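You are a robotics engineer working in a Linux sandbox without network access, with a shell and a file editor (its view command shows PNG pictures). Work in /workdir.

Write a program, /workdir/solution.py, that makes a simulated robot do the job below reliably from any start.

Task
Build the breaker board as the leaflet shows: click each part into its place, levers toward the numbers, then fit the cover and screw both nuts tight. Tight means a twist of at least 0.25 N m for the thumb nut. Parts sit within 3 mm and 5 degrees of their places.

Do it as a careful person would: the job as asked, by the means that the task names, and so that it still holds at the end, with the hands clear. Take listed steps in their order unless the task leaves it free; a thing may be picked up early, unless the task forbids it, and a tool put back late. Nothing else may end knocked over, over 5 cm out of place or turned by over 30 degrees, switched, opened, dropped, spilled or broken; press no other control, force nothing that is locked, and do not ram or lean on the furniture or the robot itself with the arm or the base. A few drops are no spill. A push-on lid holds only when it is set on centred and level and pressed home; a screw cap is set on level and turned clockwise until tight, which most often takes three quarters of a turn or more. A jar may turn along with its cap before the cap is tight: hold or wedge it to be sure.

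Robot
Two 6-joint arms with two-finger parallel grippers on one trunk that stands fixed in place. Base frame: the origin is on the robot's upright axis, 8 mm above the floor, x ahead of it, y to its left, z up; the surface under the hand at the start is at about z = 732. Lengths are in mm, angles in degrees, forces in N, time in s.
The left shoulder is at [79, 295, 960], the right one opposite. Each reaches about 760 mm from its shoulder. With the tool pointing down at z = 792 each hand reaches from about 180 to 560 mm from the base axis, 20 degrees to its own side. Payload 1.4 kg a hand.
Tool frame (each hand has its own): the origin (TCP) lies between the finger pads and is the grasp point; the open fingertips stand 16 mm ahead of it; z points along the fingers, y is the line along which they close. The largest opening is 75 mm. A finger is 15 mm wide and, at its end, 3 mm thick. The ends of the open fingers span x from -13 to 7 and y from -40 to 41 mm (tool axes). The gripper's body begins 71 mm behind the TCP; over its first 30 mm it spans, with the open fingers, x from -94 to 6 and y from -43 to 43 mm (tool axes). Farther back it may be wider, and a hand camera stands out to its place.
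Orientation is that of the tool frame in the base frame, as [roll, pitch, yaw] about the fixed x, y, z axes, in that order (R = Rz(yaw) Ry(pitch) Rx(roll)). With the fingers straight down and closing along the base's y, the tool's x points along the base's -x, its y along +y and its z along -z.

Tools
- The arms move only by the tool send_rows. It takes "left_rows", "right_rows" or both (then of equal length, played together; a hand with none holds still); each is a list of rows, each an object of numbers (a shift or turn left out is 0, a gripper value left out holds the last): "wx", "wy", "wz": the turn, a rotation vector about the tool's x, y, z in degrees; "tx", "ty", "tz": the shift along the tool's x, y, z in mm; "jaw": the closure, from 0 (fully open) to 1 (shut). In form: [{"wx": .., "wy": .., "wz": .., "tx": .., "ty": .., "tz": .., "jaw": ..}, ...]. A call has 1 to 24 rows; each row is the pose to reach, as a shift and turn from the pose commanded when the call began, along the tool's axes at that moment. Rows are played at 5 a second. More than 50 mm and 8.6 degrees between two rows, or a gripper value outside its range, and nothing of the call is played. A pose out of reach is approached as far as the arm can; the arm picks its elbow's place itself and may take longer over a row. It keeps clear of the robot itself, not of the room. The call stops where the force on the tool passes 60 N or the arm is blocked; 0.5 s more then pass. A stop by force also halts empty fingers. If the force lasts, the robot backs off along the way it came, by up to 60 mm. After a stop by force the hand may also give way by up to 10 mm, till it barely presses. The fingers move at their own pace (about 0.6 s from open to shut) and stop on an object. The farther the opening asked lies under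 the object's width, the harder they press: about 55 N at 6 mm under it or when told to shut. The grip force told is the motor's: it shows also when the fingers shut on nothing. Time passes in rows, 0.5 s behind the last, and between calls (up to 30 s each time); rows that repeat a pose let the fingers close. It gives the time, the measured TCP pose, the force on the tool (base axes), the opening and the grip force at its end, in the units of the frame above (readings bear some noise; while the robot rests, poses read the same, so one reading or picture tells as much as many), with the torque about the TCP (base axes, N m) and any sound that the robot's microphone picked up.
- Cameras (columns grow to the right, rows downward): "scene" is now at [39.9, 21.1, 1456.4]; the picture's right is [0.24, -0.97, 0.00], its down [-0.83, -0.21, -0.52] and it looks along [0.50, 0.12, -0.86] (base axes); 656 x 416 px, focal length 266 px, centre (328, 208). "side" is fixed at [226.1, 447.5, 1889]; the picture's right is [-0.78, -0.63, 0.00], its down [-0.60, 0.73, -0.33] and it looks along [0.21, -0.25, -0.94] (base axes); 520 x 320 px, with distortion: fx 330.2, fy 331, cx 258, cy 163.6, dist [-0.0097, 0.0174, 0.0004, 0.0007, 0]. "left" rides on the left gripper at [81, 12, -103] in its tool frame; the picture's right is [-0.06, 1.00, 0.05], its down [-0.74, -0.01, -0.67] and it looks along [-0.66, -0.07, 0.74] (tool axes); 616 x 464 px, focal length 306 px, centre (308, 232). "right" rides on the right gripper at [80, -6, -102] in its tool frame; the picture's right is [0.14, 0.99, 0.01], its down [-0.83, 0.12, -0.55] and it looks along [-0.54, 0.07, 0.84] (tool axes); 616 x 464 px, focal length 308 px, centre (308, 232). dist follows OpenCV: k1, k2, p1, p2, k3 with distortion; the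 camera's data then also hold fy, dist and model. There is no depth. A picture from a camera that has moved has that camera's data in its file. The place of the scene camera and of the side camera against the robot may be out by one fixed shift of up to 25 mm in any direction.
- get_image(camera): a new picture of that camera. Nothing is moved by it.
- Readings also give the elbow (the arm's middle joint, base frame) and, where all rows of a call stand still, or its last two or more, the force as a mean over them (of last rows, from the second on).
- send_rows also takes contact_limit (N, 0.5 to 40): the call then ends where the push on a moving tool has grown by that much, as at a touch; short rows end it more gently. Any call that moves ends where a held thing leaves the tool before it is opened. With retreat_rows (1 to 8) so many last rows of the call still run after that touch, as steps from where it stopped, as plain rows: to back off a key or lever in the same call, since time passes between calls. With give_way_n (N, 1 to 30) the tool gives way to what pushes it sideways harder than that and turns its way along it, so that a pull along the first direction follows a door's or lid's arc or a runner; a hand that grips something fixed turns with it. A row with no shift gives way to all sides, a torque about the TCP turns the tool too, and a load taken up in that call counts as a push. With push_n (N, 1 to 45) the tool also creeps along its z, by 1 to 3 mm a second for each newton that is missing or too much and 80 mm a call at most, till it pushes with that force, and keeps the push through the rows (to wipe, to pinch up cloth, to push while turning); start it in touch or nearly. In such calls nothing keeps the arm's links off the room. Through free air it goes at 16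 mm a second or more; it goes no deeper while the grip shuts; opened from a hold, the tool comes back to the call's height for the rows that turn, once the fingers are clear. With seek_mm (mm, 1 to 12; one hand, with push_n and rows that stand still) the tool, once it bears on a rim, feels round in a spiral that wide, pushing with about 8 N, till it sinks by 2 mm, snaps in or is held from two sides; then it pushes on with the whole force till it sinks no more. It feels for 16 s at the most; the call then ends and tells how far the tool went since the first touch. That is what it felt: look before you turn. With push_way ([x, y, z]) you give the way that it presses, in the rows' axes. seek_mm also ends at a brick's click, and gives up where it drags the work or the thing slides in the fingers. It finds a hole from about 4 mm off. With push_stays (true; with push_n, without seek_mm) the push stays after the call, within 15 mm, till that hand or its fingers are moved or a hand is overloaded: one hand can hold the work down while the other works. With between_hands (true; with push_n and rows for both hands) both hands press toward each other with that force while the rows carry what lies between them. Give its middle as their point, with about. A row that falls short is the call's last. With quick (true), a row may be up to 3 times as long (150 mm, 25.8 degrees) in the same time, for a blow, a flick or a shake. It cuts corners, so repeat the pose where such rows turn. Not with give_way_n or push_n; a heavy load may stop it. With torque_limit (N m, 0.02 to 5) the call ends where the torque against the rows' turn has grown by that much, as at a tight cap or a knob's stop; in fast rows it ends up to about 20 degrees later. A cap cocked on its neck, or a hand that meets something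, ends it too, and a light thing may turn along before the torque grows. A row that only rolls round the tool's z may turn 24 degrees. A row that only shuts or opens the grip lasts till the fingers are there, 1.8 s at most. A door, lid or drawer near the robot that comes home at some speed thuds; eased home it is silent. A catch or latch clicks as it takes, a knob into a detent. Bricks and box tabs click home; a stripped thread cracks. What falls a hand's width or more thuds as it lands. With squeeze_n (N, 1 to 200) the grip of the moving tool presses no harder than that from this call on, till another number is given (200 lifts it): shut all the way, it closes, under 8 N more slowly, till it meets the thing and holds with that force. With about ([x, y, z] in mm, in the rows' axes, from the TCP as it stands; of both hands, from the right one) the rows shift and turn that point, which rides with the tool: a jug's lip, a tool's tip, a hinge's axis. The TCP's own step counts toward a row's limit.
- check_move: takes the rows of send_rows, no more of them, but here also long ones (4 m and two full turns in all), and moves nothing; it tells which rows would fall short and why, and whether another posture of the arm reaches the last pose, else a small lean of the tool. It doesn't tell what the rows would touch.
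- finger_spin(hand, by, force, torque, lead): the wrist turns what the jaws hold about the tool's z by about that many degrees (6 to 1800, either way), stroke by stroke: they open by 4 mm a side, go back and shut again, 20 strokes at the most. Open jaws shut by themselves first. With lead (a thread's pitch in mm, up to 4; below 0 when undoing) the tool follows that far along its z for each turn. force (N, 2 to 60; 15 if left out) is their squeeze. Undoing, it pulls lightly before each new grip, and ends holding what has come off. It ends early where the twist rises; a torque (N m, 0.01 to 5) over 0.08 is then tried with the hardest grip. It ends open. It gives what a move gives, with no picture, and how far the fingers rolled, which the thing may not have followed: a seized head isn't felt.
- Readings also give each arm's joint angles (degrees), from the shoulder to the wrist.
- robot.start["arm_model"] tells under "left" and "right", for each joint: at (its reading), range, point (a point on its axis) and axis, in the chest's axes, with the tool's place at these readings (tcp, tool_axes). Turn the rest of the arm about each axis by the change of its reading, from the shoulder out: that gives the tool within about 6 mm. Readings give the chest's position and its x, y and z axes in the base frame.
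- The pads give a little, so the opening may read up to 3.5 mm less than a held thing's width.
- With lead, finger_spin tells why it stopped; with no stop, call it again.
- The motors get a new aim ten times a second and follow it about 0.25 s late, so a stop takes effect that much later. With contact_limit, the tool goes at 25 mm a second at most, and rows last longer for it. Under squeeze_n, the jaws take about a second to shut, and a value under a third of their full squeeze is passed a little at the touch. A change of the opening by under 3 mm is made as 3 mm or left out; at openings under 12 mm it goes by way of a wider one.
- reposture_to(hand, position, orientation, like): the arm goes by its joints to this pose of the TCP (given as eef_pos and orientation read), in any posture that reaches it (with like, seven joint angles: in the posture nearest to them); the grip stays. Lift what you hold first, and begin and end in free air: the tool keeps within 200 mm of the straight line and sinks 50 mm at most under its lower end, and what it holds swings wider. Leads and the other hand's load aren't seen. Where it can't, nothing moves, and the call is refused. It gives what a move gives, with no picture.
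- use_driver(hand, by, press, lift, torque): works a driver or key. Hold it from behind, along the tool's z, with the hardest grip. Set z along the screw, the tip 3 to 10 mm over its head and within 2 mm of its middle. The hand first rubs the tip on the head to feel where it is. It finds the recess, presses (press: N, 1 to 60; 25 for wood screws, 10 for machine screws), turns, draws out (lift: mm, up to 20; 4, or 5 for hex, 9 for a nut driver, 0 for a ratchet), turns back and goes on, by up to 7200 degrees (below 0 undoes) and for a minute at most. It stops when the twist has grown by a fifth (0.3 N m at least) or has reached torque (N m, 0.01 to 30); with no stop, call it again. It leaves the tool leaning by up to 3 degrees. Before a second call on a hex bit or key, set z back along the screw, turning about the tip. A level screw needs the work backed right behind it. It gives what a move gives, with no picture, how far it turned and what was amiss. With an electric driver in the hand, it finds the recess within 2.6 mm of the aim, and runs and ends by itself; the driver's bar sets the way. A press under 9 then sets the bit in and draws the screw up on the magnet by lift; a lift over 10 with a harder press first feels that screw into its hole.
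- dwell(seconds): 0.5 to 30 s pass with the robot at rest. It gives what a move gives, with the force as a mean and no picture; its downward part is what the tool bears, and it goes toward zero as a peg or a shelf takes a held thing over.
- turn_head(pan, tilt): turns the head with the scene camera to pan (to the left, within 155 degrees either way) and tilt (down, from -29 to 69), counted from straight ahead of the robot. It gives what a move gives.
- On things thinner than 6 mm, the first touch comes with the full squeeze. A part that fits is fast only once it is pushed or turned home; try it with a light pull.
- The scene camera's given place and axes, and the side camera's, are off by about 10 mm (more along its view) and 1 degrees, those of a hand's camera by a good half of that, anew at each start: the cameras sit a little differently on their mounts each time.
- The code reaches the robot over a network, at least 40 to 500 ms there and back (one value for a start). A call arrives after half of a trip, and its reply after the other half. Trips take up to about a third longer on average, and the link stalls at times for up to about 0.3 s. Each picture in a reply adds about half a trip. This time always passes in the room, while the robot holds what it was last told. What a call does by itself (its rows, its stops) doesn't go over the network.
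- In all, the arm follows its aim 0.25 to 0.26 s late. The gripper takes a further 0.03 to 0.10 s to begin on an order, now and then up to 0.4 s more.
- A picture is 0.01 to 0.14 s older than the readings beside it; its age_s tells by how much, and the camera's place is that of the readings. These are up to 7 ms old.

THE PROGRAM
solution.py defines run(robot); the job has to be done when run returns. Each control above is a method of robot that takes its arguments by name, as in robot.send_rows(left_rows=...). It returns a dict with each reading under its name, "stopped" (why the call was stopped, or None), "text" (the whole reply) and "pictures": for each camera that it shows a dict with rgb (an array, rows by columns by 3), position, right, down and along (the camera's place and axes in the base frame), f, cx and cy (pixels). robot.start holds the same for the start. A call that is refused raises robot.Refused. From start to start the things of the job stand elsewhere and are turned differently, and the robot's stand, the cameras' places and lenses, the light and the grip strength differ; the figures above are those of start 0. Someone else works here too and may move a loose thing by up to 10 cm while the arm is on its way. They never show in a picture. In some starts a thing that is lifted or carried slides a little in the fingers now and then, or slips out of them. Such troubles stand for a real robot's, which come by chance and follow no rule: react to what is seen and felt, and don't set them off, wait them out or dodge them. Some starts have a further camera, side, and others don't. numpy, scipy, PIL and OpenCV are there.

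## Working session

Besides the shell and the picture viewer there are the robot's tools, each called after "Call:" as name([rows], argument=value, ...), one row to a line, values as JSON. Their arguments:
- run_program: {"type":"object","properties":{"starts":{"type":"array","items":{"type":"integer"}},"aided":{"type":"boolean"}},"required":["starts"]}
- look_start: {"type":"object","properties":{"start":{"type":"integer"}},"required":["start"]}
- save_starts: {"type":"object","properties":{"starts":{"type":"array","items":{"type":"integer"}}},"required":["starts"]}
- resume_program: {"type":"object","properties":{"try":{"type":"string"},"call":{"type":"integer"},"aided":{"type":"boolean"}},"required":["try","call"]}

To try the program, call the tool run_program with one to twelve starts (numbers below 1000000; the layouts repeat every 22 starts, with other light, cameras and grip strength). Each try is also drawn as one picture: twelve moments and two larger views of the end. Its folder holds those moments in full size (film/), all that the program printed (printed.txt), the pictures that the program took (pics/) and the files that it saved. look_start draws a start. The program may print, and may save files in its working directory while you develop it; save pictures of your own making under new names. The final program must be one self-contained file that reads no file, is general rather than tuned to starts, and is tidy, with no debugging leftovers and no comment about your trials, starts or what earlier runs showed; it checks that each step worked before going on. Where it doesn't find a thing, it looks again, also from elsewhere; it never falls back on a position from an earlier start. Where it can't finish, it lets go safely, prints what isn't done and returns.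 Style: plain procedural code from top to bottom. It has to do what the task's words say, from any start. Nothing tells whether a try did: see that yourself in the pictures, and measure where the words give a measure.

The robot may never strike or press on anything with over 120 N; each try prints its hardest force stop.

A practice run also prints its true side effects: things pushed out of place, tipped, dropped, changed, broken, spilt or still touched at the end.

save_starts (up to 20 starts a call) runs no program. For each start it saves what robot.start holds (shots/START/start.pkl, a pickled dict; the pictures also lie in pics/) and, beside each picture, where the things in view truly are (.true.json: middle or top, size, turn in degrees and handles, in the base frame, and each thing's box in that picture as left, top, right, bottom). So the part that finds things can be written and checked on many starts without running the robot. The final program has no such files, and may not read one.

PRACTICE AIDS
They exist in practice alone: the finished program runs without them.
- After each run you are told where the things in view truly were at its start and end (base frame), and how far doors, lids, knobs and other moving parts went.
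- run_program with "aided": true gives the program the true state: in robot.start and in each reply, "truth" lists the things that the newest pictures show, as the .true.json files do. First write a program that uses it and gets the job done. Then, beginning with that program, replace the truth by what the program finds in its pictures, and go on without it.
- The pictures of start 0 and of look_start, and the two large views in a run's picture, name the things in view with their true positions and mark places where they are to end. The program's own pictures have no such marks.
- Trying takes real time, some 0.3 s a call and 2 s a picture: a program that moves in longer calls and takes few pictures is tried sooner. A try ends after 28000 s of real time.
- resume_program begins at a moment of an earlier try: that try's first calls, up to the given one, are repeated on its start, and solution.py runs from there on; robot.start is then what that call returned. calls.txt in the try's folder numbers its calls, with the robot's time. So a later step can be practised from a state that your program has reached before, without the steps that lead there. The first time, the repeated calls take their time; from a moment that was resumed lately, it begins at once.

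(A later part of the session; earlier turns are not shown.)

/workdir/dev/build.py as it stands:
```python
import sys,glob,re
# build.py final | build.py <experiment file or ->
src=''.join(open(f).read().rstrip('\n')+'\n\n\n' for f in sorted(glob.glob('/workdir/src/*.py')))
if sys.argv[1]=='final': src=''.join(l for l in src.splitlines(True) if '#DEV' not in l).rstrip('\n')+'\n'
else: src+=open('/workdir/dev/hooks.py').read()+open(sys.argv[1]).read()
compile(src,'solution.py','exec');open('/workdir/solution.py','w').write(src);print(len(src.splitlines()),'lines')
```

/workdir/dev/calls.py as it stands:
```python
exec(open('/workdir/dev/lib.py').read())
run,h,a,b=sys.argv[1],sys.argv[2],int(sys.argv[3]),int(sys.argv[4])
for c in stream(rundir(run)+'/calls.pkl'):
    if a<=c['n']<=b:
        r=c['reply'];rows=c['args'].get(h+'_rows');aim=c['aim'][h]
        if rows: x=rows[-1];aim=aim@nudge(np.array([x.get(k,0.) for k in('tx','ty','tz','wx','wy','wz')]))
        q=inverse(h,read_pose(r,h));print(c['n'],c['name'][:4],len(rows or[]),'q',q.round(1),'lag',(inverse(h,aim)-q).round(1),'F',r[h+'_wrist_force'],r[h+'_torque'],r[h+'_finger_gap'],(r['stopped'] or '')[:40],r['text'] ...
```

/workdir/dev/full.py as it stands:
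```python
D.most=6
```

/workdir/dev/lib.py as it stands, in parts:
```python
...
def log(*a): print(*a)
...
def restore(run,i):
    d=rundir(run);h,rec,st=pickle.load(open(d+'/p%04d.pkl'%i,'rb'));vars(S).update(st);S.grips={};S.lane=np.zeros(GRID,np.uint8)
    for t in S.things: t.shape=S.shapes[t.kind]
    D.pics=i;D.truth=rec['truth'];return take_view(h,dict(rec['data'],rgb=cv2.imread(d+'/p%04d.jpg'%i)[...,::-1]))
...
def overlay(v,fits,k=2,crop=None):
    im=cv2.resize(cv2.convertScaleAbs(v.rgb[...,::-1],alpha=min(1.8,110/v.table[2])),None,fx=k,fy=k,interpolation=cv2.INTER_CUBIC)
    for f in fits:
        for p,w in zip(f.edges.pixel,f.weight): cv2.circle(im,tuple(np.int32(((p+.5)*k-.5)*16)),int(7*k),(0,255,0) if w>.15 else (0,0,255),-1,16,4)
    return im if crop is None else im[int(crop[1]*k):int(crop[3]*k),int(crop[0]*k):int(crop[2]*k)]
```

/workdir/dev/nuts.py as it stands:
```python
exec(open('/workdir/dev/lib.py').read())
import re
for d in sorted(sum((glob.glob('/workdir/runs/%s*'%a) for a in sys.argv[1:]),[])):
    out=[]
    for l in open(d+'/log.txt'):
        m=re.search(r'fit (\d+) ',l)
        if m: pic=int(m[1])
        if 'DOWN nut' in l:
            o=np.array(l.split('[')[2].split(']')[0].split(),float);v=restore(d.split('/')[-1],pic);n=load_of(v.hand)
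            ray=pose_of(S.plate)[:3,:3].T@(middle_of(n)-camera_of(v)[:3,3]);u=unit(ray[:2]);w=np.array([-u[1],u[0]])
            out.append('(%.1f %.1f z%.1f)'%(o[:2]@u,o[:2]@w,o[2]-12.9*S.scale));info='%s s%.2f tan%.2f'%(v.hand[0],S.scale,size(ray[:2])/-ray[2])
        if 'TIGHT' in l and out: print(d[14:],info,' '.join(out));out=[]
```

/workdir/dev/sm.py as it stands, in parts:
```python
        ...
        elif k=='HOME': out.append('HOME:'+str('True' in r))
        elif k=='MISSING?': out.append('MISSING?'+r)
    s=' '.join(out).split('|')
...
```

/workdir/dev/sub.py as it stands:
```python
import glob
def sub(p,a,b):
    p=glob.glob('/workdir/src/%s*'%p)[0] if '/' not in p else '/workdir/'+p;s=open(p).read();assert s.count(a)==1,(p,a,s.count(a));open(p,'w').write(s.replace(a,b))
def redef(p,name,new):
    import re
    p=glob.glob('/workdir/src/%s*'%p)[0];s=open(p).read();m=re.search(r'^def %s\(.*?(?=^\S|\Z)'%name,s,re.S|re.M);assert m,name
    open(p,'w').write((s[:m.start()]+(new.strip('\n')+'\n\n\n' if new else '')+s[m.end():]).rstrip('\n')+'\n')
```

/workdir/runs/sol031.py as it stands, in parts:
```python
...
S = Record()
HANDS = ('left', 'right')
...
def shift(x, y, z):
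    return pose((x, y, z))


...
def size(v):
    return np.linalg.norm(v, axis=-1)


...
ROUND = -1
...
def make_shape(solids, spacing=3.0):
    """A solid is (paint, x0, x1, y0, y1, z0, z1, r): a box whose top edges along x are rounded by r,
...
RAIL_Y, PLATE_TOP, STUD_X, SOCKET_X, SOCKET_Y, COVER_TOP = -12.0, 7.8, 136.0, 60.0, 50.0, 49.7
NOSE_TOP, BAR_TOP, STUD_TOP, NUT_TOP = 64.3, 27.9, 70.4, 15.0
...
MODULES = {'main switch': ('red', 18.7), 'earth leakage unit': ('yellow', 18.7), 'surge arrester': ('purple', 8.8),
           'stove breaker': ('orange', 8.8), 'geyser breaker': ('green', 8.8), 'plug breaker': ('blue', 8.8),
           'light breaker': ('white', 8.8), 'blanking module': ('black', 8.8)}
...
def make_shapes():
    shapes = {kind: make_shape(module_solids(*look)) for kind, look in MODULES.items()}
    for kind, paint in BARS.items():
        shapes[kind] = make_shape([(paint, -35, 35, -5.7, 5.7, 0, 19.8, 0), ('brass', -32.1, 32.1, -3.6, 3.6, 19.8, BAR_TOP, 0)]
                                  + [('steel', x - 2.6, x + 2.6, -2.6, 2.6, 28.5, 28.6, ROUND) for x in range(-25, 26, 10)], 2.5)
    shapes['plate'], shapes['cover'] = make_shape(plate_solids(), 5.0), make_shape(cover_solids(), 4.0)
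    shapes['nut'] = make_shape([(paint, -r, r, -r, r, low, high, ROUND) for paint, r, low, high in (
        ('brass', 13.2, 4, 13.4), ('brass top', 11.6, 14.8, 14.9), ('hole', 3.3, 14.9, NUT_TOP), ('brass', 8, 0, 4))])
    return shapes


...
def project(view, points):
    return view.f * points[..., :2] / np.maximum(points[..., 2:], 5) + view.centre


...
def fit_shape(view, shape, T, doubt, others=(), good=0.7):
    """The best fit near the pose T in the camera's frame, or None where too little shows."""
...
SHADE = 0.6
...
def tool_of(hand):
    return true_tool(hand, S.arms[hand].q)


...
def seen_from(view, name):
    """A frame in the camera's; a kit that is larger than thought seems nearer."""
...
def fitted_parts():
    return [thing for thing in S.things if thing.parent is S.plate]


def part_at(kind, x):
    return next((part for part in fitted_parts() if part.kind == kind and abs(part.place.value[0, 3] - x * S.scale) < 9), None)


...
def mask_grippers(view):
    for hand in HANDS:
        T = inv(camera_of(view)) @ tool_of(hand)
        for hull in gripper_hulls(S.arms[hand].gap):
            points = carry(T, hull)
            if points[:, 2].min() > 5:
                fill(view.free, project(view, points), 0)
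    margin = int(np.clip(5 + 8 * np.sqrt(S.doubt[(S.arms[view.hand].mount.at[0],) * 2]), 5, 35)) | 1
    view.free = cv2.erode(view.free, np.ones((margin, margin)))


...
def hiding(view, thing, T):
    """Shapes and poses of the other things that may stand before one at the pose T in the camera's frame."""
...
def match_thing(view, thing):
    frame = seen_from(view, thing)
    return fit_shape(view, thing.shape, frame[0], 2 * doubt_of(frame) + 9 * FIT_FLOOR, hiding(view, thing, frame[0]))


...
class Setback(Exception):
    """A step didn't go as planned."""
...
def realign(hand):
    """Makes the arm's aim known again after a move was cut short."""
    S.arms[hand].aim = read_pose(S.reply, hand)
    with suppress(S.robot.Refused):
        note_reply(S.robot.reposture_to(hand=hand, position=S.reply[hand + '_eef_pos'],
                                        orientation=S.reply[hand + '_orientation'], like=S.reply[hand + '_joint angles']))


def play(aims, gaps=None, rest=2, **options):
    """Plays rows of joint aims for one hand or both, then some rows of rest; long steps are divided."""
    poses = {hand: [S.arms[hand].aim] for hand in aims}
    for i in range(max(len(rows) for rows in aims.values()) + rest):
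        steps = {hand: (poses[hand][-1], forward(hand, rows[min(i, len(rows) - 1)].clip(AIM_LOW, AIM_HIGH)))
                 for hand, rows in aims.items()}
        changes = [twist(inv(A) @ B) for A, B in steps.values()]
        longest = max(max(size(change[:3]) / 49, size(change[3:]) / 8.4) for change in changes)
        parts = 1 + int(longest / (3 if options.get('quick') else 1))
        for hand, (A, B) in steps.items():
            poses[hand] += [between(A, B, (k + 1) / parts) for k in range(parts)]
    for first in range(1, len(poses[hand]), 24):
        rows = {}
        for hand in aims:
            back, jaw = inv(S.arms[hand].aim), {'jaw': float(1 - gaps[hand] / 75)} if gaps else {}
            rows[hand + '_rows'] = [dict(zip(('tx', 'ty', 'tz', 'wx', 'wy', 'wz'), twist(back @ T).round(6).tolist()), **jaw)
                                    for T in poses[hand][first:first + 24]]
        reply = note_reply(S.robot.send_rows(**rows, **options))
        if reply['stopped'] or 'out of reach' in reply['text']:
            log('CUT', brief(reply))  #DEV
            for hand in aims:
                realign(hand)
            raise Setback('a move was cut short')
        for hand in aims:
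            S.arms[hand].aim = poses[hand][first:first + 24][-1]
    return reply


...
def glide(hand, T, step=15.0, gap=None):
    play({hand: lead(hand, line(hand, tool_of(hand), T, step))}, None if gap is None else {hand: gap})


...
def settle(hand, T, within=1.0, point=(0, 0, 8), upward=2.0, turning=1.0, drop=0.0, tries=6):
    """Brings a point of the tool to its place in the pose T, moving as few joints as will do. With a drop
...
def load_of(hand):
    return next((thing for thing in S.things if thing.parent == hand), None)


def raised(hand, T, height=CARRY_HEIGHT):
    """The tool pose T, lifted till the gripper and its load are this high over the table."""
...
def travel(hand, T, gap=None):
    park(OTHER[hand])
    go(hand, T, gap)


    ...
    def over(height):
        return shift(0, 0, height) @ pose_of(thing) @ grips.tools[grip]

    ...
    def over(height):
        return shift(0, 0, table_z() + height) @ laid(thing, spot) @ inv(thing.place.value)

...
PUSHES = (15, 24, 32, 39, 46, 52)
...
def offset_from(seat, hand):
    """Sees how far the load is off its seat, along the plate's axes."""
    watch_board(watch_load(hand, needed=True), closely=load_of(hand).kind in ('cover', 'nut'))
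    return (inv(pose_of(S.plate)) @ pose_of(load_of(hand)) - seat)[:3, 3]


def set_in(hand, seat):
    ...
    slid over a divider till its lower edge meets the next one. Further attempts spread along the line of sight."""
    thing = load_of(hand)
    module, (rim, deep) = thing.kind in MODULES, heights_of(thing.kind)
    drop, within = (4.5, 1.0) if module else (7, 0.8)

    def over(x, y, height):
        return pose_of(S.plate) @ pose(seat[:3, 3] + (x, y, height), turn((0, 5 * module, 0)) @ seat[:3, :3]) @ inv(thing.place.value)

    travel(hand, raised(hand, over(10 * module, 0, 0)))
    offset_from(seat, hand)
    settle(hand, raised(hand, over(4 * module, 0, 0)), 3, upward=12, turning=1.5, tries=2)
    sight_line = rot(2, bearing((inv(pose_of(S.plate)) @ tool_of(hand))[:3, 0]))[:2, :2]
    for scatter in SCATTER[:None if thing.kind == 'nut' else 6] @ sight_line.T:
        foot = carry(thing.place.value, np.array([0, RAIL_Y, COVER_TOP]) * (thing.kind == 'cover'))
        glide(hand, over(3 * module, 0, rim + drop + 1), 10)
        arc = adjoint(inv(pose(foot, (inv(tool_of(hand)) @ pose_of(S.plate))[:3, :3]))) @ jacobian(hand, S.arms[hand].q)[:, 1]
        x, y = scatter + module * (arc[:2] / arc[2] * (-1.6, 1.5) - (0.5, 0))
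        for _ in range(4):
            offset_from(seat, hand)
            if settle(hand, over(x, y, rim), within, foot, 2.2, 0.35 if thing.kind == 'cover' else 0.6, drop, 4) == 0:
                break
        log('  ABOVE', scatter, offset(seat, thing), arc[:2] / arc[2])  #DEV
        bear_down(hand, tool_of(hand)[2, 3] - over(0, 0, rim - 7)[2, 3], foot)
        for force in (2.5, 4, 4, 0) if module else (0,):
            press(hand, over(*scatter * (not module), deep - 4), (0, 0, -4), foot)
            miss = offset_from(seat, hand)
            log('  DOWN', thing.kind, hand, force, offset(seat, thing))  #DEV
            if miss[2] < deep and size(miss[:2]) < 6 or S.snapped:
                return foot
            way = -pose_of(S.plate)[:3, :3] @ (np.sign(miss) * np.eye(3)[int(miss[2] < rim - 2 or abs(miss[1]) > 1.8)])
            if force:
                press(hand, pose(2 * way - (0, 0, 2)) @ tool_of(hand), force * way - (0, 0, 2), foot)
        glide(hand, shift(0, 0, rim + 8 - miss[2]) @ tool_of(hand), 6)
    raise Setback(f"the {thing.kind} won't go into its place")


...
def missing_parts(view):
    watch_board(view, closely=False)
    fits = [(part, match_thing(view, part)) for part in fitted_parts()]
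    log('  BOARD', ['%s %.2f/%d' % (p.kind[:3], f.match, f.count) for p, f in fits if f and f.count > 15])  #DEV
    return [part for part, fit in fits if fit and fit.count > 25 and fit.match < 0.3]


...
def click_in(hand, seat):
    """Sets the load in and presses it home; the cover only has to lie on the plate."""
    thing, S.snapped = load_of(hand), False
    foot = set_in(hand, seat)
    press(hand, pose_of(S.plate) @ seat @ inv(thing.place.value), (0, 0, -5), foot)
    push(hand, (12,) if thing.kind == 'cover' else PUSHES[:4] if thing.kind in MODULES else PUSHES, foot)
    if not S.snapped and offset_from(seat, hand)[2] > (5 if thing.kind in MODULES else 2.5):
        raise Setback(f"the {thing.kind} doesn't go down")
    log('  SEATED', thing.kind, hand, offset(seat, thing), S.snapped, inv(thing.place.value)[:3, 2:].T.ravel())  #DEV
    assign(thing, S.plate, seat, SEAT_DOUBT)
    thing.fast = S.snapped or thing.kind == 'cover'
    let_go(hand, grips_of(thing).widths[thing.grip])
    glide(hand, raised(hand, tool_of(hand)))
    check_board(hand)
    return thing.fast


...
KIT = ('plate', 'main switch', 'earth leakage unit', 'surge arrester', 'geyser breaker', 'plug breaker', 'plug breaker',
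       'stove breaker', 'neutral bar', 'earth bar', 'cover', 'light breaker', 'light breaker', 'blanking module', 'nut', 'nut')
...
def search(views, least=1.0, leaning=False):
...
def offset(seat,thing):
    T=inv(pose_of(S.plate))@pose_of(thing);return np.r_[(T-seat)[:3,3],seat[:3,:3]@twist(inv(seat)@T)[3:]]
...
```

```bash
cd /workdir && cat > /tmp/n.py <<'E'
exec(open('/workdir/dev/lib.py').read())
import re
def nutshape(r1=13.2,r2=11.6,r3=3.3,r4=8): return make_shape([(paint, -r, r, -r, r, low, high, ROUND) for paint, r, low, high in (('brass', r1, 4, 13.4), ('brass top', r2, 14.8, 14.9), ('hole', r3, 14.9, NUT_TOP), ('brass', r4, 0, 4))])
V=[{},dict(r1=12.9,r2=11.3),dict(r1=12.9),dict(r2=11.3),dict(r1=12.7,r2=11.3)]
ims=[]
for d in sorted(glob.glob('/workdir/runs/03[01]*')):
    last=None
    for l in open(d+'/log.txt'):
        m=re.search(r'fit (\d+) ',l)
        if m: pic=int(m[1])
        if 'PLAN' in l: isnut='nut!' in l
        if 'ABOVE' in l and isnut: last=pic
        if 'TIGHT' in l and last:
            v=restore(d.split('/')[-1],last);v.table=np.multiply(v.table,[1,1,SHADE]);n=load_of(v.hand);T=seen_from(v,n)[0];o=[]
            for k in V:
                f=fit_shape(v,nutshape(**k),T,np.diag([3,3,3,1,1,1.])**2,hiding(v,n,T));o.append('%.1f/%.2f'%(size(f.T[:3,3])-size(T[:3,3]),f.match))
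                if not k: c=project(v,T[None,:3,3])[0].astype(int);ims.append(overlay(v,[f],3,(c[0]-50,c[1]-45,c[0]+50,c[1]+65)))
            print(d[14:],*o);last=None
cv2.imwrite('v/a.png',np.vstack([np.hstack(ims[i:i+4]) for i in(0,4)]))
E
python3 /tmp/n.py
```

```text
030_start66 1.3/0.89 -0.5/0.88 -0.2/0.94 1.4/0.84 -1.8/0.94
030_start66 -0.2/0.93 -1.8/0.92 -1.6/0.90 -0.4/0.93 -3.1/0.91
031_start103 0.5/0.91 -1.5/0.88 -2.0/0.95 0.7/0.82 -3.5/0.94
031_start103 0.2/0.90 -2.0/0.87 -1.8/0.91 -0.0/0.83 -3.6/0.93
031_start73 0.4/0.88 -1.5/0.89 -1.4/0.93 0.5/0.84 -2.9/0.92
031_start73 0.2/0.84 -1.7/0.86 -1.4/0.85 0.6/0.83 -3.0/0.87
031_start75 0.6/0.89 -1.6/0.86 -1.4/0.92 0.7/0.80 -2.9/0.87
031_start75 0.2/0.95 -0.8/0.95 -0.2/0.97 -0.1/0.95 0.1/0.97
031_start76 0.3/0.77 -1.6/0.77 -1.0/0.84 -0.2/0.70 -2.8/0.84
031_start76 0.6/0.92 -1.3/0.92 -1.1/0.91 0.8/0.83 -2.8/0.92
```

View /workdir/v/a.png

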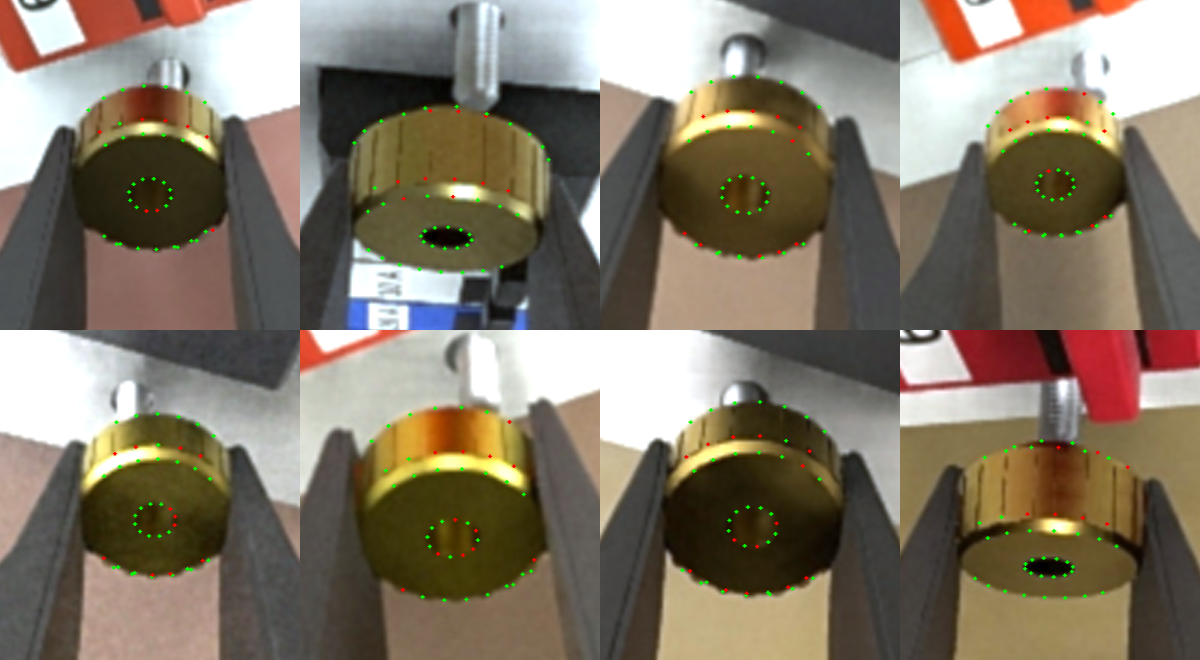

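```bash
cd /workdir && cat > /tmp/ed.py <<'E'
exec(open('dev/sub.py').read())
sub('25',"('brass', 13.2, 4, 13.4), ('brass top', 11.6,","('brass', 12.7, 4, 13.4), ('brass top', 11.3,")
sub('50',"""            for hand in aims:
                realign(hand)""","""            for hand in HANDS:
                realign(hand)""")
sub('75',"""    travel(hand, raised(hand, over(10 * module, 0, 0)))
    offset_from(seat, hand)
    settle(hand, raised(hand, over(4 * module, 0, 0)), 3, upward=12, turning=1.5, tries=2)
""","""    aside = module * min(9, (STUD_X * S.scale - seat[0, 3]) / 4)
    for _ in range(3):
        travel(hand, raised(hand, over(aside, 0, 0)))
        offset_from(seat, hand)
        settle(hand, raised(hand, over(aside, 0, 0)), 3, upward=12, turning=1.5, tries=3)
        glide(hand, over(3 * module, 0, rim + drop + 1), 10)
        if tool_of(hand)[2, 3] < over(0, 0, rim + drop + 16)[2, 3]:
            break
        log('  CAUGHT', offset(seat, thing))  #DEV
    else:
        raise Setback(f'the {thing.kind} catches on its way down')
""")
sub('75',"""        glide(hand, over(3 * module, 0, rim + drop + 1), 10)
        arc =""","""        arc =""")
sub('75',"""        glide(hand, shift(0, 0, rim + 8 - miss[2]) @ tool_of(hand), 6)
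""","""        glide(hand, shift(0, 0, rim + 8 - miss[2]) @ tool_of(hand), 6)
        glide(hand, over(3 * module, 0, rim + drop + 1), 10)
""")
sub('75',"""    fits = [(part, match_thing(view, part)) for part in fitted_parts()]
""","""    shown = ('cover', 'nut') if part_at('cover', 0) else KIT
    fits = [(part, match_thing(view, part)) for part in fitted_parts() if part.kind in shown]
""")
E
python3 /tmp/ed.py; sed -i "s/        elif k=='MISSING?'/        elif k=='CAUGHT': out.append('CAUGHT')\n        elif k=='MISSING?'/" dev/sm.py; grep -h -B12 "HOME" runs/031_start103/log.txt runs/031_start73/log.txt | grep -E "press|HOME" | cut -c1-110;  grep -h -B22 "SEATED.*False" runs/031_start103/log.txt runs/031_start73/log.txt | grep -E "press|SEATED|DOWN" | cut -c1-150; grep -h "BOARD" runs/031_*/log.txt | grep -o -E "(cov|nut) [0-9./]+" | sort | awk '{printf "%s ", $0}'
```

```text
[826 1407/1561]   press 15 [-2.8 -1.9  8.6] False
[827 1409/1563]   press 24 [-2.5 -1.6 16.3] False
[828 1411/1565]   press 32 [-1.9 -2.2 23.7] False
[829 1412/1568]   press 39 [-1.1 -0.4 30.5] True
[830 1414/1570]   HOME light breaker right True [-0.71  3.77 63.75]
[457 849/943]   press 15 [-3.5  3.1  9.8] False
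[458 851/946]   press 24 [-1.7  1.6 17.5] False
[459 853/948]   press 32 [-0.6 -0.3 25.9] False
[460 855/950]   press 39 [-1.   0.6 31. ] False
[461 857/953]   press 46 [-1.1  0.9 36.6] True
[462 858/955]   HOME main switch left True [-0.75  3.93 60.9 ]
[802 1362/1513]   DOWN light breaker left 2.5 [-0.71 -0.56  2.91 -0.63  5.12  0.22]
[804 1367/1519]   press 15 [-4.8  5.   8.8] False
[805 1369/1522]   press 24 [-1.7  1.7 18.7] False
[806 1371/1525]   press 32 [-2.2  1.8 23.8] False
[807 1373/1529]   press 39 [-1.2 -2.  30.8] False
[809 1375/1533]   SEATED light breaker left [-0.07 -0.01  1.62 -0.11  0.08 -0.16] False [ 0.39 -0.01 -0.92  0.1   0.26 64.82]
[1029 1744/1925]   DOWN cover left 0 [-0.41 -0.61 -1.21 -0.32  0.24 -0.29]
[1031 1748/1932]   press 12 [-2.3  1.4  3.7] False
[1033 1749/1936]   SEATED cover left [-1.92 -0.77 -0.74 -0.04  0.25 -0.06] False [ 0.11  0.01 -0.99  0.77 35.73 68.4 ]
[433 813/899]   DOWN main switch left 2.5 [-1.73  0.49  8.58  0.29  6.15  0.06]
[436 817/905]   DOWN main switch left 4 [-0.21  0.07  3.18  0.16  4.95 -0.03]
[438 821/911]   press 15 [-1.5  1.3  9. ] False
[439 823/913]   press 24 [-4.2  2.8 16.1] False
[440 825/916]   press 32 [-2.6  2.4 25. ] False
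[441 827/919]   press 39 [-2.   1.  30.6] False
[443 828/922]   SEATED main switch left [ 0.33  0.57  2.01  0.07  0.08 -0.07] False [ 0.    0.01 -1.   -1.66 -0.   63.16]
[975 1709/1882]   DOWN cover left 0 [ 1.33 -0.6  -1.45 -0.32 -0.36 -0.02]
[977 1714/1891]   press 12 [-2.4  2.5  6.9] False
[979 1716/1895]   SEATED cover left [ 1.33 -0.75 -1.65 -0.5  -0.34 -0.1 ] False [-0.    0.   -1.    1.18 34.3  65.37]
cov 0.82/111 cov 0.83/132 cov 0.83/195 cov 0.83/99 cov 0.84/113 cov 0.84/85 cov 0.85/179 cov 0.87/65 cov 0.87/75 cov 0.88/75 cov 0.90/93 cov 0.92/246 cov 0.92/308 cov 0.92/83 cov 0.93/103 cov 0.93/152 cov 0.93/259 cov 0.94/117 cov 0.94/132 cov 0.94/297 cov 0.95/128 cov 0.95/148 cov 0.95/218 cov 0.96/233 cov 0.97/69 cov 0.97/99 cov 0.98/123 cov 0.98/89 cov 0.99/60 nut 0.68/62 nut 0.70/62 nut 0.74/53 nut 0.79/56 nut 0.81/61 nut 0.82/55 nut 0.82/57 nut 0.82/57 nut 0.83/62 nut 0.84/56 nut 0.84/62 nut 0.85/61 nut 0.85/62 nut 0.85/62 nut 0.86/55 nut 0.86/56 nut 0.87/50 nut 0.87/56 nut 0.87/58 nut 0.88/62 nut 0.91/61 nut 0.92/58 nut 0.94/62 
```

```bash
cd /workdir && cat > /tmp/ed.py <<'E'
exec(open('dev/sub.py').read())
sub('75',"(12,) if thing.kind == 'cover' else PUSHES[:4] if thing.kind in MODULES else PUSHES","(12,) if thing.kind == 'cover' else PUSHES")
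E
python3 /tmp/ed.py; python3 dev/build.py dev/full.py
```

```text
2420 lines
```

Call:
run_program(starts=[83,85,80,84,78,87])

```text
start 83: the program ran to its end; ended at 3120 s after 1632 calls; force stops 0; side effects: none; picture: runs/032_start83/film.png
truly, at the start (base frame, mm): breaker board back plate middle [548.0, 10.0, 768.0], turned -100.0 degrees; breaker board cover middle [533.0, 500.0, 767.0], turned 180.0 degrees; main switch middle [396.0, -171.0, 752.0], turned 29.0 degrees; earth leakage unit middle [380.0, 361.0, 752.0], turned 116.0 degrees; surge arrester middle [522.0, 198.0, 769.0], turned -99.0 degrees; stove circuit breaker middle [495.0, 282.0, 769.0], turned -75.0 degrees; geyser circuit breaker middle [421.0, -342.0, 769.0], turned 30.0 degrees; plug circuit breaker middle [569.0, -298.0, 769.0], turned 106.0 degrees; plug circuit breaker middle [516.0, -237.0, 769.0], turned -94.0 degrees; light circuit breaker middle [333.0, -378.0, 769.0], turned -103.0 degrees; light circuit breaker middle [588.0, -403.0, 769.0], turned -75.0 degrees; blanking module middle [619.0, 207.0, 743.0], turned -58.0 degrees; neutral bar middle [331.0, 206.0, 740.0], turned -164.0 degrees; earth bar middle [507.0, -469.0, 740.0], turned 140.0 degrees; thumb nut middle [358.0, -39.0, 742.0], turned 136.0 degrees; thumb nut middle [686.0, 18.0, 742.0], turned -78.0 degrees
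truly, at the end (base frame, mm): breaker board back plate middle [365.0, 23.0, 768.0], turned -83.0 degrees; breaker board cover middle [364.0, 23.0, 772.0], turned -83.0 degrees; main switch middle [342.0, 115.0, 776.0], turned -83.0 degrees; earth leakage unit middle [347.0, 78.0, 776.0], turned -83.0 degrees; surge arrester middle [350.0, 50.0, 776.0], turned -83.0 degrees; stove circuit breaker middle [352.0, 31.0, 776.0], turned -83.0 degrees; geyser circuit breaker middle [354.0, 13.0, 776.0], turned -83.0 degrees; plug circuit breaker middle [359.0, -25.0, 776.0], turned -84.0 degrees; plug circuit breaker middle [357.0, -6.0, 776.0], turned -84.0 degrees; light circuit breaker middle [361.0, -43.0, 776.0], turned -83.0 degrees; light circuit breaker middle [363.0, -62.0, 776.0], turned -83.0 degrees; blanking module middle [365.0, -81.0, 772.0], turned 97.0 degrees; neutral bar middle [405.0, 85.0, 753.0], turned 97.0 degrees; earth bar middle [418.0, -27.0, 753.0], turned -83.0 degrees; thumb nut middle [368.0, -105.0, 794.0], turned 119.0 degrees; thumb nut middle [338.0, 149.0, 794.0], turned 107.0 degrees
The board is built.

start 85: the program ran to its end; ended at 2267 s after 1293 calls; force stops 0; side effects: none; picture: runs/032_start85/film.png
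truly, at the start (base frame, mm): breaker board back plate middle [525.0, 39.0, 777.0], turned -99.0 degrees; breaker board cover middle [665.0, 446.0, 776.0], turned 109.0 degrees; main switch middle [410.0, 453.0, 760.0], turned -61.0 degrees; earth leakage unit middle [375.0, -350.0, 760.0], turned 52.0 degrees; surge arrester middle [553.0, 222.0, 778.0], turned 82.0 degrees; stove circuit breaker middle [505.0, 286.0, 778.0], turned 85.0 degrees; geyser circuit breaker middle [649.0, -312.0, 778.0], turned 94.0 degrees; plug circuit breaker middle [521.0, -438.0, 778.0], turned 59.0 degrees; plug circuit breaker middle [466.0, -214.0, 778.0], turned -112.0 degrees; light circuit breaker middle [475.0, -294.0, 778.0], turned -47.0 degrees; light circuit breaker middle [577.0, -189.0, 778.0], turned -89.0 degrees; blanking module middle [322.0, 145.0, 750.0], turned 50.0 degrees; neutral bar middle [345.0, 56.0, 747.0], turned 178.0 degrees; earth bar middle [367.0, -26.0, 747.0], turned 127.0 degrees; thumb nut middle [665.0, -16.0, 748.0], turned 1.0 degrees; thumb nut middle [300.0, 244.0, 748.0], turned -168.0 degrees
truly, at the end (base frame, mm): breaker board back plate middle [355.0, 18.0, 777.0], turned -89.0 degrees; breaker board cover middle [354.0, 17.0, 782.0], turned -90.0 degrees; main switch middle [342.0, 121.0, 786.0], turned -89.0 degrees; earth leakage unit middle [342.0, 79.0, 786.0], turned -89.0 degrees; surge arrester middle [342.0, 49.0, 786.0], turned -90.0 degrees; stove circuit breaker middle [343.0, 28.0, 786.0], turned -90.0 degrees; geyser circuit breaker middle [343.0, 8.0, 786.0], turned -90.0 degrees; plug circuit breaker middle [343.0, -33.0, 786.0], turned -90.0 degrees; plug circuit breaker middle [343.0, -13.0, 786.0], turned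 -90.0 degrees; light circuit breaker middle [343.0, -54.0, 786.0], turned -90.0 degrees; light circuit breaker middle [343.0, -75.0, 786.0], turned -90.0 degrees; blanking module middle [344.0, -95.0, 781.0], turned -90.0 degrees; neutral bar middle [406.0, 80.0, 761.0], turned 91.0 degrees; earth bar middle [407.0, -43.0, 761.0], turned 91.0 degrees; thumb nut middle [344.0, -122.0, 806.0], turned 152.0 degrees; thumb nut middle [341.0, 158.0, 806.0], turned -45.0 degrees
The board is built.

start 80: the program ran to its end; ended at 1381 s after 693 calls; force stops 0; side effects: none; picture: runs/032_start80/film.png
truly, at the start (base frame, mm): breaker board back plate middle [525.0, 42.0, 778.0], turned -80.0 degrees; breaker board cover middle [579.0, 375.0, 777.0], turned -88.0 degrees; main switch middle [378.0, 542.0, 763.0], turned 23.0 degrees; earth leakage unit middle [314.0, -514.0, 763.0], turned -162.0 degrees; surge arrester middle [500.0, -207.0, 779.0], turned 63.0 degrees; stove circuit breaker middle [354.0, 147.0, 779.0], turned -113.0 degrees; geyser circuit breaker middle [450.0, -289.0, 779.0], turned -94.0 degrees; plug circuit breaker middle [598.0, -275.0, 779.0], turned -124.0 degrees; plug circuit breaker middle [392.0, -329.0, 779.0], turned -111.0 degrees; light circuit breaker middle [441.0, 314.0, 779.0], turned 84.0 degrees; light circuit breaker middle [557.0, -453.0, 779.0], turned -51.0 degrees; blanking module middle [316.0, 304.0, 754.0], turned -112.0 degrees; neutral bar middle [259.0, -286.0, 751.0], turned -78.0 degrees; earth bar middle [381.0, -153.0, 751.0], turned -167.0 degrees; thumb nut middle [311.0, -193.0, 752.0], turned -148.0 degrees; thumb nut middle [361.0, 27.0, 752.0], turned -136.0 degrees
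truly, at the end (base frame, mm): breaker board back plate middle [468.0, 147.0, 778.0], turned 13.0 degrees; breaker board cover middle [584.0, 417.0, 777.0], turned -90.0 degrees; main switch middle [380.0, 116.0, 786.0], turned 12.0 degrees; earth leakage unit middle [416.0, 124.0, 786.0], turned 13.0 degrees; surge arrester middle [443.0, 130.0, 786.0], turned 12.0 degrees; stove circuit breaker middle [383.0, 420.0, 779.0], turned -65.0 degrees; geyser circuit breaker middle [450.0, -289.0, 779.0], turned -94.0 degrees; plug circuit breaker middle [598.0, -275.0, 779.0], turned -124.0 degrees; plug circuit breaker middle [392.0, -329.0, 779.0], turned -111.0 degrees; light circuit breaker middle [441.0, 314.0, 779.0], turned 84.0 degrees; light circuit breaker middle [557.0, -453.0, 779.0], turned -51.0 degrees; blanking module middle [316.0, 304.0, 754.0], turned -112.0 degrees; neutral bar middle [403.0, 180.0, 764.0], turned -168.0 degrees; earth bar middle [512.0, 205.0, 764.0], turned -168.0 degrees; thumb nut middle [304.0, -397.0, 752.0], turned 135.0 degrees; thumb nut middle [406.0, 245.0, 752.0], turned 130.0 degrees
Giving up: the surge arrester isn't where it was.
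Not done: surge arrester, stove breaker, geyser breaker, plug breaker, plug breaker, light breaker, light breaker, blanking module, cover, nut, nut.

start 84: the program ran to its end; ended at 2051 s after 1231 calls; force stops 0; side effects: none; picture: runs/032_start84/film.png
truly, at the start (base frame, mm): breaker board back plate middle [528.0, -106.0, 786.0], turned -92.0 degrees; breaker board cover middle [732.0, 274.0, 785.0], turned 75.0 degrees; main switch middle [256.0, -332.0, 769.0], turned -161.0 degrees; earth leakage unit middle [462.0, 315.0, 769.0], turned 123.0 degrees; surge arrester middle [392.0, -437.0, 787.0], turned -144.0 degrees; stove circuit breaker middle [452.0, -368.0, 787.0], turned -123.0 degrees; geyser circuit breaker middle [433.0, -303.0, 787.0], turned -107.0 degrees; plug circuit breaker middle [466.0, -575.0, 787.0], turned -131.0 degrees; plug circuit breaker middle [481.0, 201.0, 787.0], turned -106.0 degrees; light circuit breaker middle [555.0, 136.0, 787.0], turned -107.0 degrees; light circuit breaker middle [548.0, -555.0, 787.0], turned -104.0 degrees; blanking module middle [419.0, 128.0, 758.0], turned 62.0 degrees; neutral bar middle [390.0, -84.0, 755.0], turned -95.0 degrees; earth bar middle [303.0, -181.0, 755.0], turned -59.0 degrees; thumb nut middle [318.0, -20.0, 756.0], turned -13.0 degrees; thumb nut middle [398.0, 50.0, 756.0], turned -159.0 degrees
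truly, at the end (base frame, mm): breaker board back plate middle [368.0, 7.0, 786.0], turned -86.0 degrees; breaker board cover middle [368.0, 7.0, 791.0], turned -86.0 degrees; main switch middle [348.0, 112.0, 795.0], turned -86.0 degrees; earth leakage unit middle [351.0, 69.0, 795.0], turned -86.0 degrees; surge arrester middle [353.0, 38.0, 795.0], turned -86.0 degrees; stove circuit breaker middle [355.0, 16.0, 795.0], turned -86.0 degrees; geyser circuit breaker middle [356.0, -5.0, 795.0], turned -86.0 degrees; plug circuit breaker middle [359.0, -47.0, 795.0], turned -86.0 degrees; plug circuit breaker middle [357.0, -26.0, 795.0], turned -86.0 degrees; light circuit breaker middle [362.0, -90.0, 795.0], turned -86.0 degrees; light circuit breaker middle [360.0, -69.0, 795.0], turned -86.0 degrees; blanking module middle [363.0, -111.0, 791.0], turned 94.0 degrees; neutral bar middle [417.0, 74.0, 770.0], turned 94.0 degrees; earth bar middle [426.0, -53.0, 770.0], turned 94.0 degrees; thumb nut middle [365.0, -139.0, 816.0], turned 177.0 degrees; thumb nut middle [345.0, 150.0, 816.0], turned 54.0 degrees
The board is built.

start 78: the program ran to its end; ended at 2261 s after 1235 calls; force stops 0; side effects: none; picture: runs/032_start78/film.png
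truly, at the start (base frame, mm): breaker board back plate middle [519.0, 165.0, 782.0], turned -81.0 degrees; breaker board cover middle [522.0, 530.0, 780.0], turned 83.0 degrees; main switch middle [307.0, 582.0, 765.0], turned 13.0 degrees; earth leakage unit middle [424.0, -286.0, 765.0], turned 12.0 degrees; surge arrester middle [687.0, -222.0, 783.0], turned -62.0 degrees; stove circuit breaker middle [348.0, 379.0, 783.0], turned 127.0 degrees; geyser circuit breaker middle [570.0, -153.0, 783.0], turned -45.0 degrees; plug circuit breaker middle [259.0, 273.0, 783.0], turned 98.0 degrees; plug circuit breaker middle [541.0, -63.0, 783.0], turned 139.0 degrees; light circuit breaker middle [593.0, -359.0, 783.0], turned 113.0 degrees; light circuit breaker middle [560.0, -234.0, 783.0], turned -108.0 degrees; blanking module middle [245.0, 377.0, 754.0], turned 153.0 degrees; neutral bar middle [378.0, 122.0, 751.0], turned -37.0 degrees; earth bar middle [349.0, 274.0, 751.0], turned 119.0 degrees; thumb nut middle [443.0, -132.0, 753.0], turned -109.0 degrees; thumb nut middle [373.0, -20.0, 753.0], turned 164.0 degrees
truly, at the end (base frame, mm): breaker board back plate middle [361.0, 27.0, 782.0], turned -84.0 degrees; breaker board cover middle [360.0, 28.0, 787.0], turned -84.0 degrees; main switch middle [337.0, 130.0, 791.0], turned -84.0 degrees; earth leakage unit middle [342.0, 88.0, 791.0], turned -84.0 degrees; surge arrester middle [345.0, 57.0, 791.0], turned -84.0 degrees; stove circuit breaker middle [347.0, 36.0, 791.0], turned -84.0 degrees; geyser circuit breaker middle [349.0, 15.0, 791.0], turned -84.0 degrees; plug circuit breaker middle [354.0, -27.0, 791.0], turned -84.0 degrees; plug circuit breaker middle [352.0, -6.0, 791.0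], turned -84.0 degrees; light circuit breaker middle [358.0, -68.0, 791.0], turned -84.0 degrees; light circuit breaker middle [356.0, -47.0, 791.0], turned -84.0 degrees; blanking module middle [360.0, -89.0, 786.0], turned 96.0 degrees; neutral bar middle [406.0, 95.0, 766.0], turned 96.0 degrees; earth bar middle [419.0, -30.0, 766.0], turned 96.0 degrees; thumb nut middle [363.0, -116.0, 811.0], turned 59.0 degrees; thumb nut middle [334.0, 167.0, 811.0], turned 30.0 degrees
The board is built.

start 87: the program ran to its end; ended at 1989 s after 1216 calls; force stops 0; side effects: none; picture: runs/032_start87/film.png
truly, at the start (base frame, mm): breaker board back plate middle [605.0, 108.0, 780.0], turned -70.0 degrees; breaker board cover middle [696.0, 473.0, 778.0], turned -93.0 degrees; main switch middle [462.0, 531.0, 764.0], turned -58.0 degrees; earth leakage unit middle [472.0, -407.0, 764.0], turned -158.0 degrees; surge arrester middle [585.0, -87.0, 781.0], turned -96.0 degrees; stove circuit breaker middle [492.0, -173.0, 781.0], turned 114.0 degrees; geyser circuit breaker middle [508.0, -284.0, 781.0], turned 61.0 degrees; plug circuit breaker middle [472.0, -124.0, 781.0], turned -93.0 degrees; plug circuit breaker middle [550.0, 409.0, 781.0], turned -92.0 degrees; light circuit breaker middle [506.0, 354.0, 781.0], turned -110.0 degrees; light circuit breaker middle [641.0, -172.0, 781.0], turned -69.0 degrees; blanking module middle [304.0, 179.0, 755.0], turned -126.0 degrees; neutral bar middle [389.0, 51.0, 752.0], turned -80.0 degrees; earth bar middle [401.0, 163.0, 752.0], turned 43.0 degrees; thumb nut middle [357.0, -57.0, 754.0], turned 166.0 degrees; thumb nut middle [553.0, 485.0, 754.0], turned -159.0 degrees
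truly, at the end (base frame, mm): breaker board back plate middle [356.0, 44.0, 780.0], turned -81.0 degrees; breaker board cover middle [356.0, 43.0, 784.0], turned -81.0 degrees; main switch middle [330.0, 134.0, 788.0], turned -81.0 degrees; earth leakage unit middle [336.0, 97.0, 788.0], turned -81.0 degrees; surge arrester middle [340.0, 69.0, 788.0], turned -81.0 degrees; stove circuit breaker middle [343.0, 51.0, 788.0], turned -81.0 degrees; geyser circuit breaker middle [346.0, 33.0, 788.0], turned -81.0 degrees; plug circuit breaker middle [349.0, 14.0, 788.0], turned -81.0 degrees; plug circuit breaker middle [352.0, -4.0, 788.0], turned -81.0 degrees; light circuit breaker middle [355.0, -22.0, 788.0], turned -81.0 degrees; light circuit breaker middle [358.0, -41.0, 788.0], turned -81.0 degrees; blanking module middle [361.0, -59.0, 784.0], turned -81.0 degrees; neutral bar middle [393.0, 106.0, 766.0], turned 99.0 degrees; earth bar middle [410.0, -4.0, 766.0], turned 99.0 degrees; thumb nut middle [365.0, -83.0, 806.0], turned 26.0 degrees; thumb nut middle [325.0, 167.0, 806.0], turned 87.0 degrees
The board is built.
```

```bash
cd /workdir; python3 dev/sm.py 032; python3 dev/nuts.py 032
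```

```text
== 032_start78 2245/2877 neul!l7:11@224 <<the neutral bar isn't where it was @229>> nut!r0:6@981 a. tq T:True 35 nut!l0:7@1103 a. tq T:True 35
== 032_start80 1365/1522 sura!r22:3@504 a. NOSNAP HOME:False sura!l15:3@565 <<the surge arrester can't be made out in the fingers @582>> <<the surge arrester isn't where it was @602>> sura!l0:5@616 <<the surge arrester isn't where it was @618>> sura!l30:5@632 <<the surge arrester isn't where it was @634>> sura!l15:6@648 <<the surge arrester isn't where it was @650>> sura!l0:8@664 <<the surge arrester isn't where it was @666>> sura!l29:8@680 <<the surge arrester isn't where it was @684>>
== 032_start83 3103/3906 neul!l15:17@151 <<the neutral bar can't be made out in the other hand @177>> neul!l15:20@197 <<the neutral bar can't be made out in the other hand @219>> neul!l0:20@239 <<the neutral bar can't be made out in the other hand @263>> neul!l0:23@283 <<the neutral bar can't be made out in the other hand @306>> neul!l8:15@350 a. a. a. a. a. a. <<the neutral bar won't go into its place @469>> <<the neutral bar isn't where it was @488>> earb!r15:22@538 a. ok MISSING?earth bar cov!l8:9@1184 <<the board isn't where it was @1202>> nut!r0:8@1339 a. tq T:True 30 nut~l54:9@1452 nut!l0:11@1500 a. tq T:True 30
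== 032_start84 2034/2624 earb!r15:10@258 a. a. a. ok earl!l0:2@502 a.... a. ok stob!r22:3@609 <<the stove breaker isn't where it was @611>> nut!l0:6@1002 a. tq T:True 28 nut!r0:6@1109 a. tq T:True 28
== 032_start85 2251/2890 neul!r23:10@145 <<the neutral bar can't be made out in the other hand @168>> earb!l0:10@240 <<the earth bar can't be made out in the other hand @263>> maiw>l30:13@340 SLIP << @355>> maiw>l30:15@365 <<the main switch isn't where it was @369>> earl>r15:27@473 SLIP << @490>> nut!l0:6@1016 a. tq T:True 34 nut!r0:7@1166 a. tq T:True 34
== 032_start87 1974/2616 nut!r0:8@926 a. tq T:True 35 nut!l0:11@1077 a. tq T:True 35
032_start78 r s1.05 tan0.72 (0.9 0.2 z-8.6)
032_start78 l s1.05 tan0.72 (-0.6 -0.4 z-6.4)
032_start83 r s0.94 tan0.71 (0.7 0.2 z-8.4)
032_start83 l s0.94 tan0.70 (0.3 -0.1 z-7.9)
032_start84 l s1.07 tan0.69 (0.3 0.3 z-9.3)
032_start84 r s1.07 tan0.74 (0.2 -0.4 z-9.3)
032_start85 l s1.03 tan0.70 (-0.0 -0.1 z-7.1)
032_start85 r s1.03 tan0.70 (0.6 0.9 z-8.0)
032_start87 r s0.93 tan0.72 (0.0 0.4 z-6.7)
032_start87 l s0.93 tan0.75 (1.2 0.4 z-7.4)
```

View /workdir/runs/032_start80/film.png

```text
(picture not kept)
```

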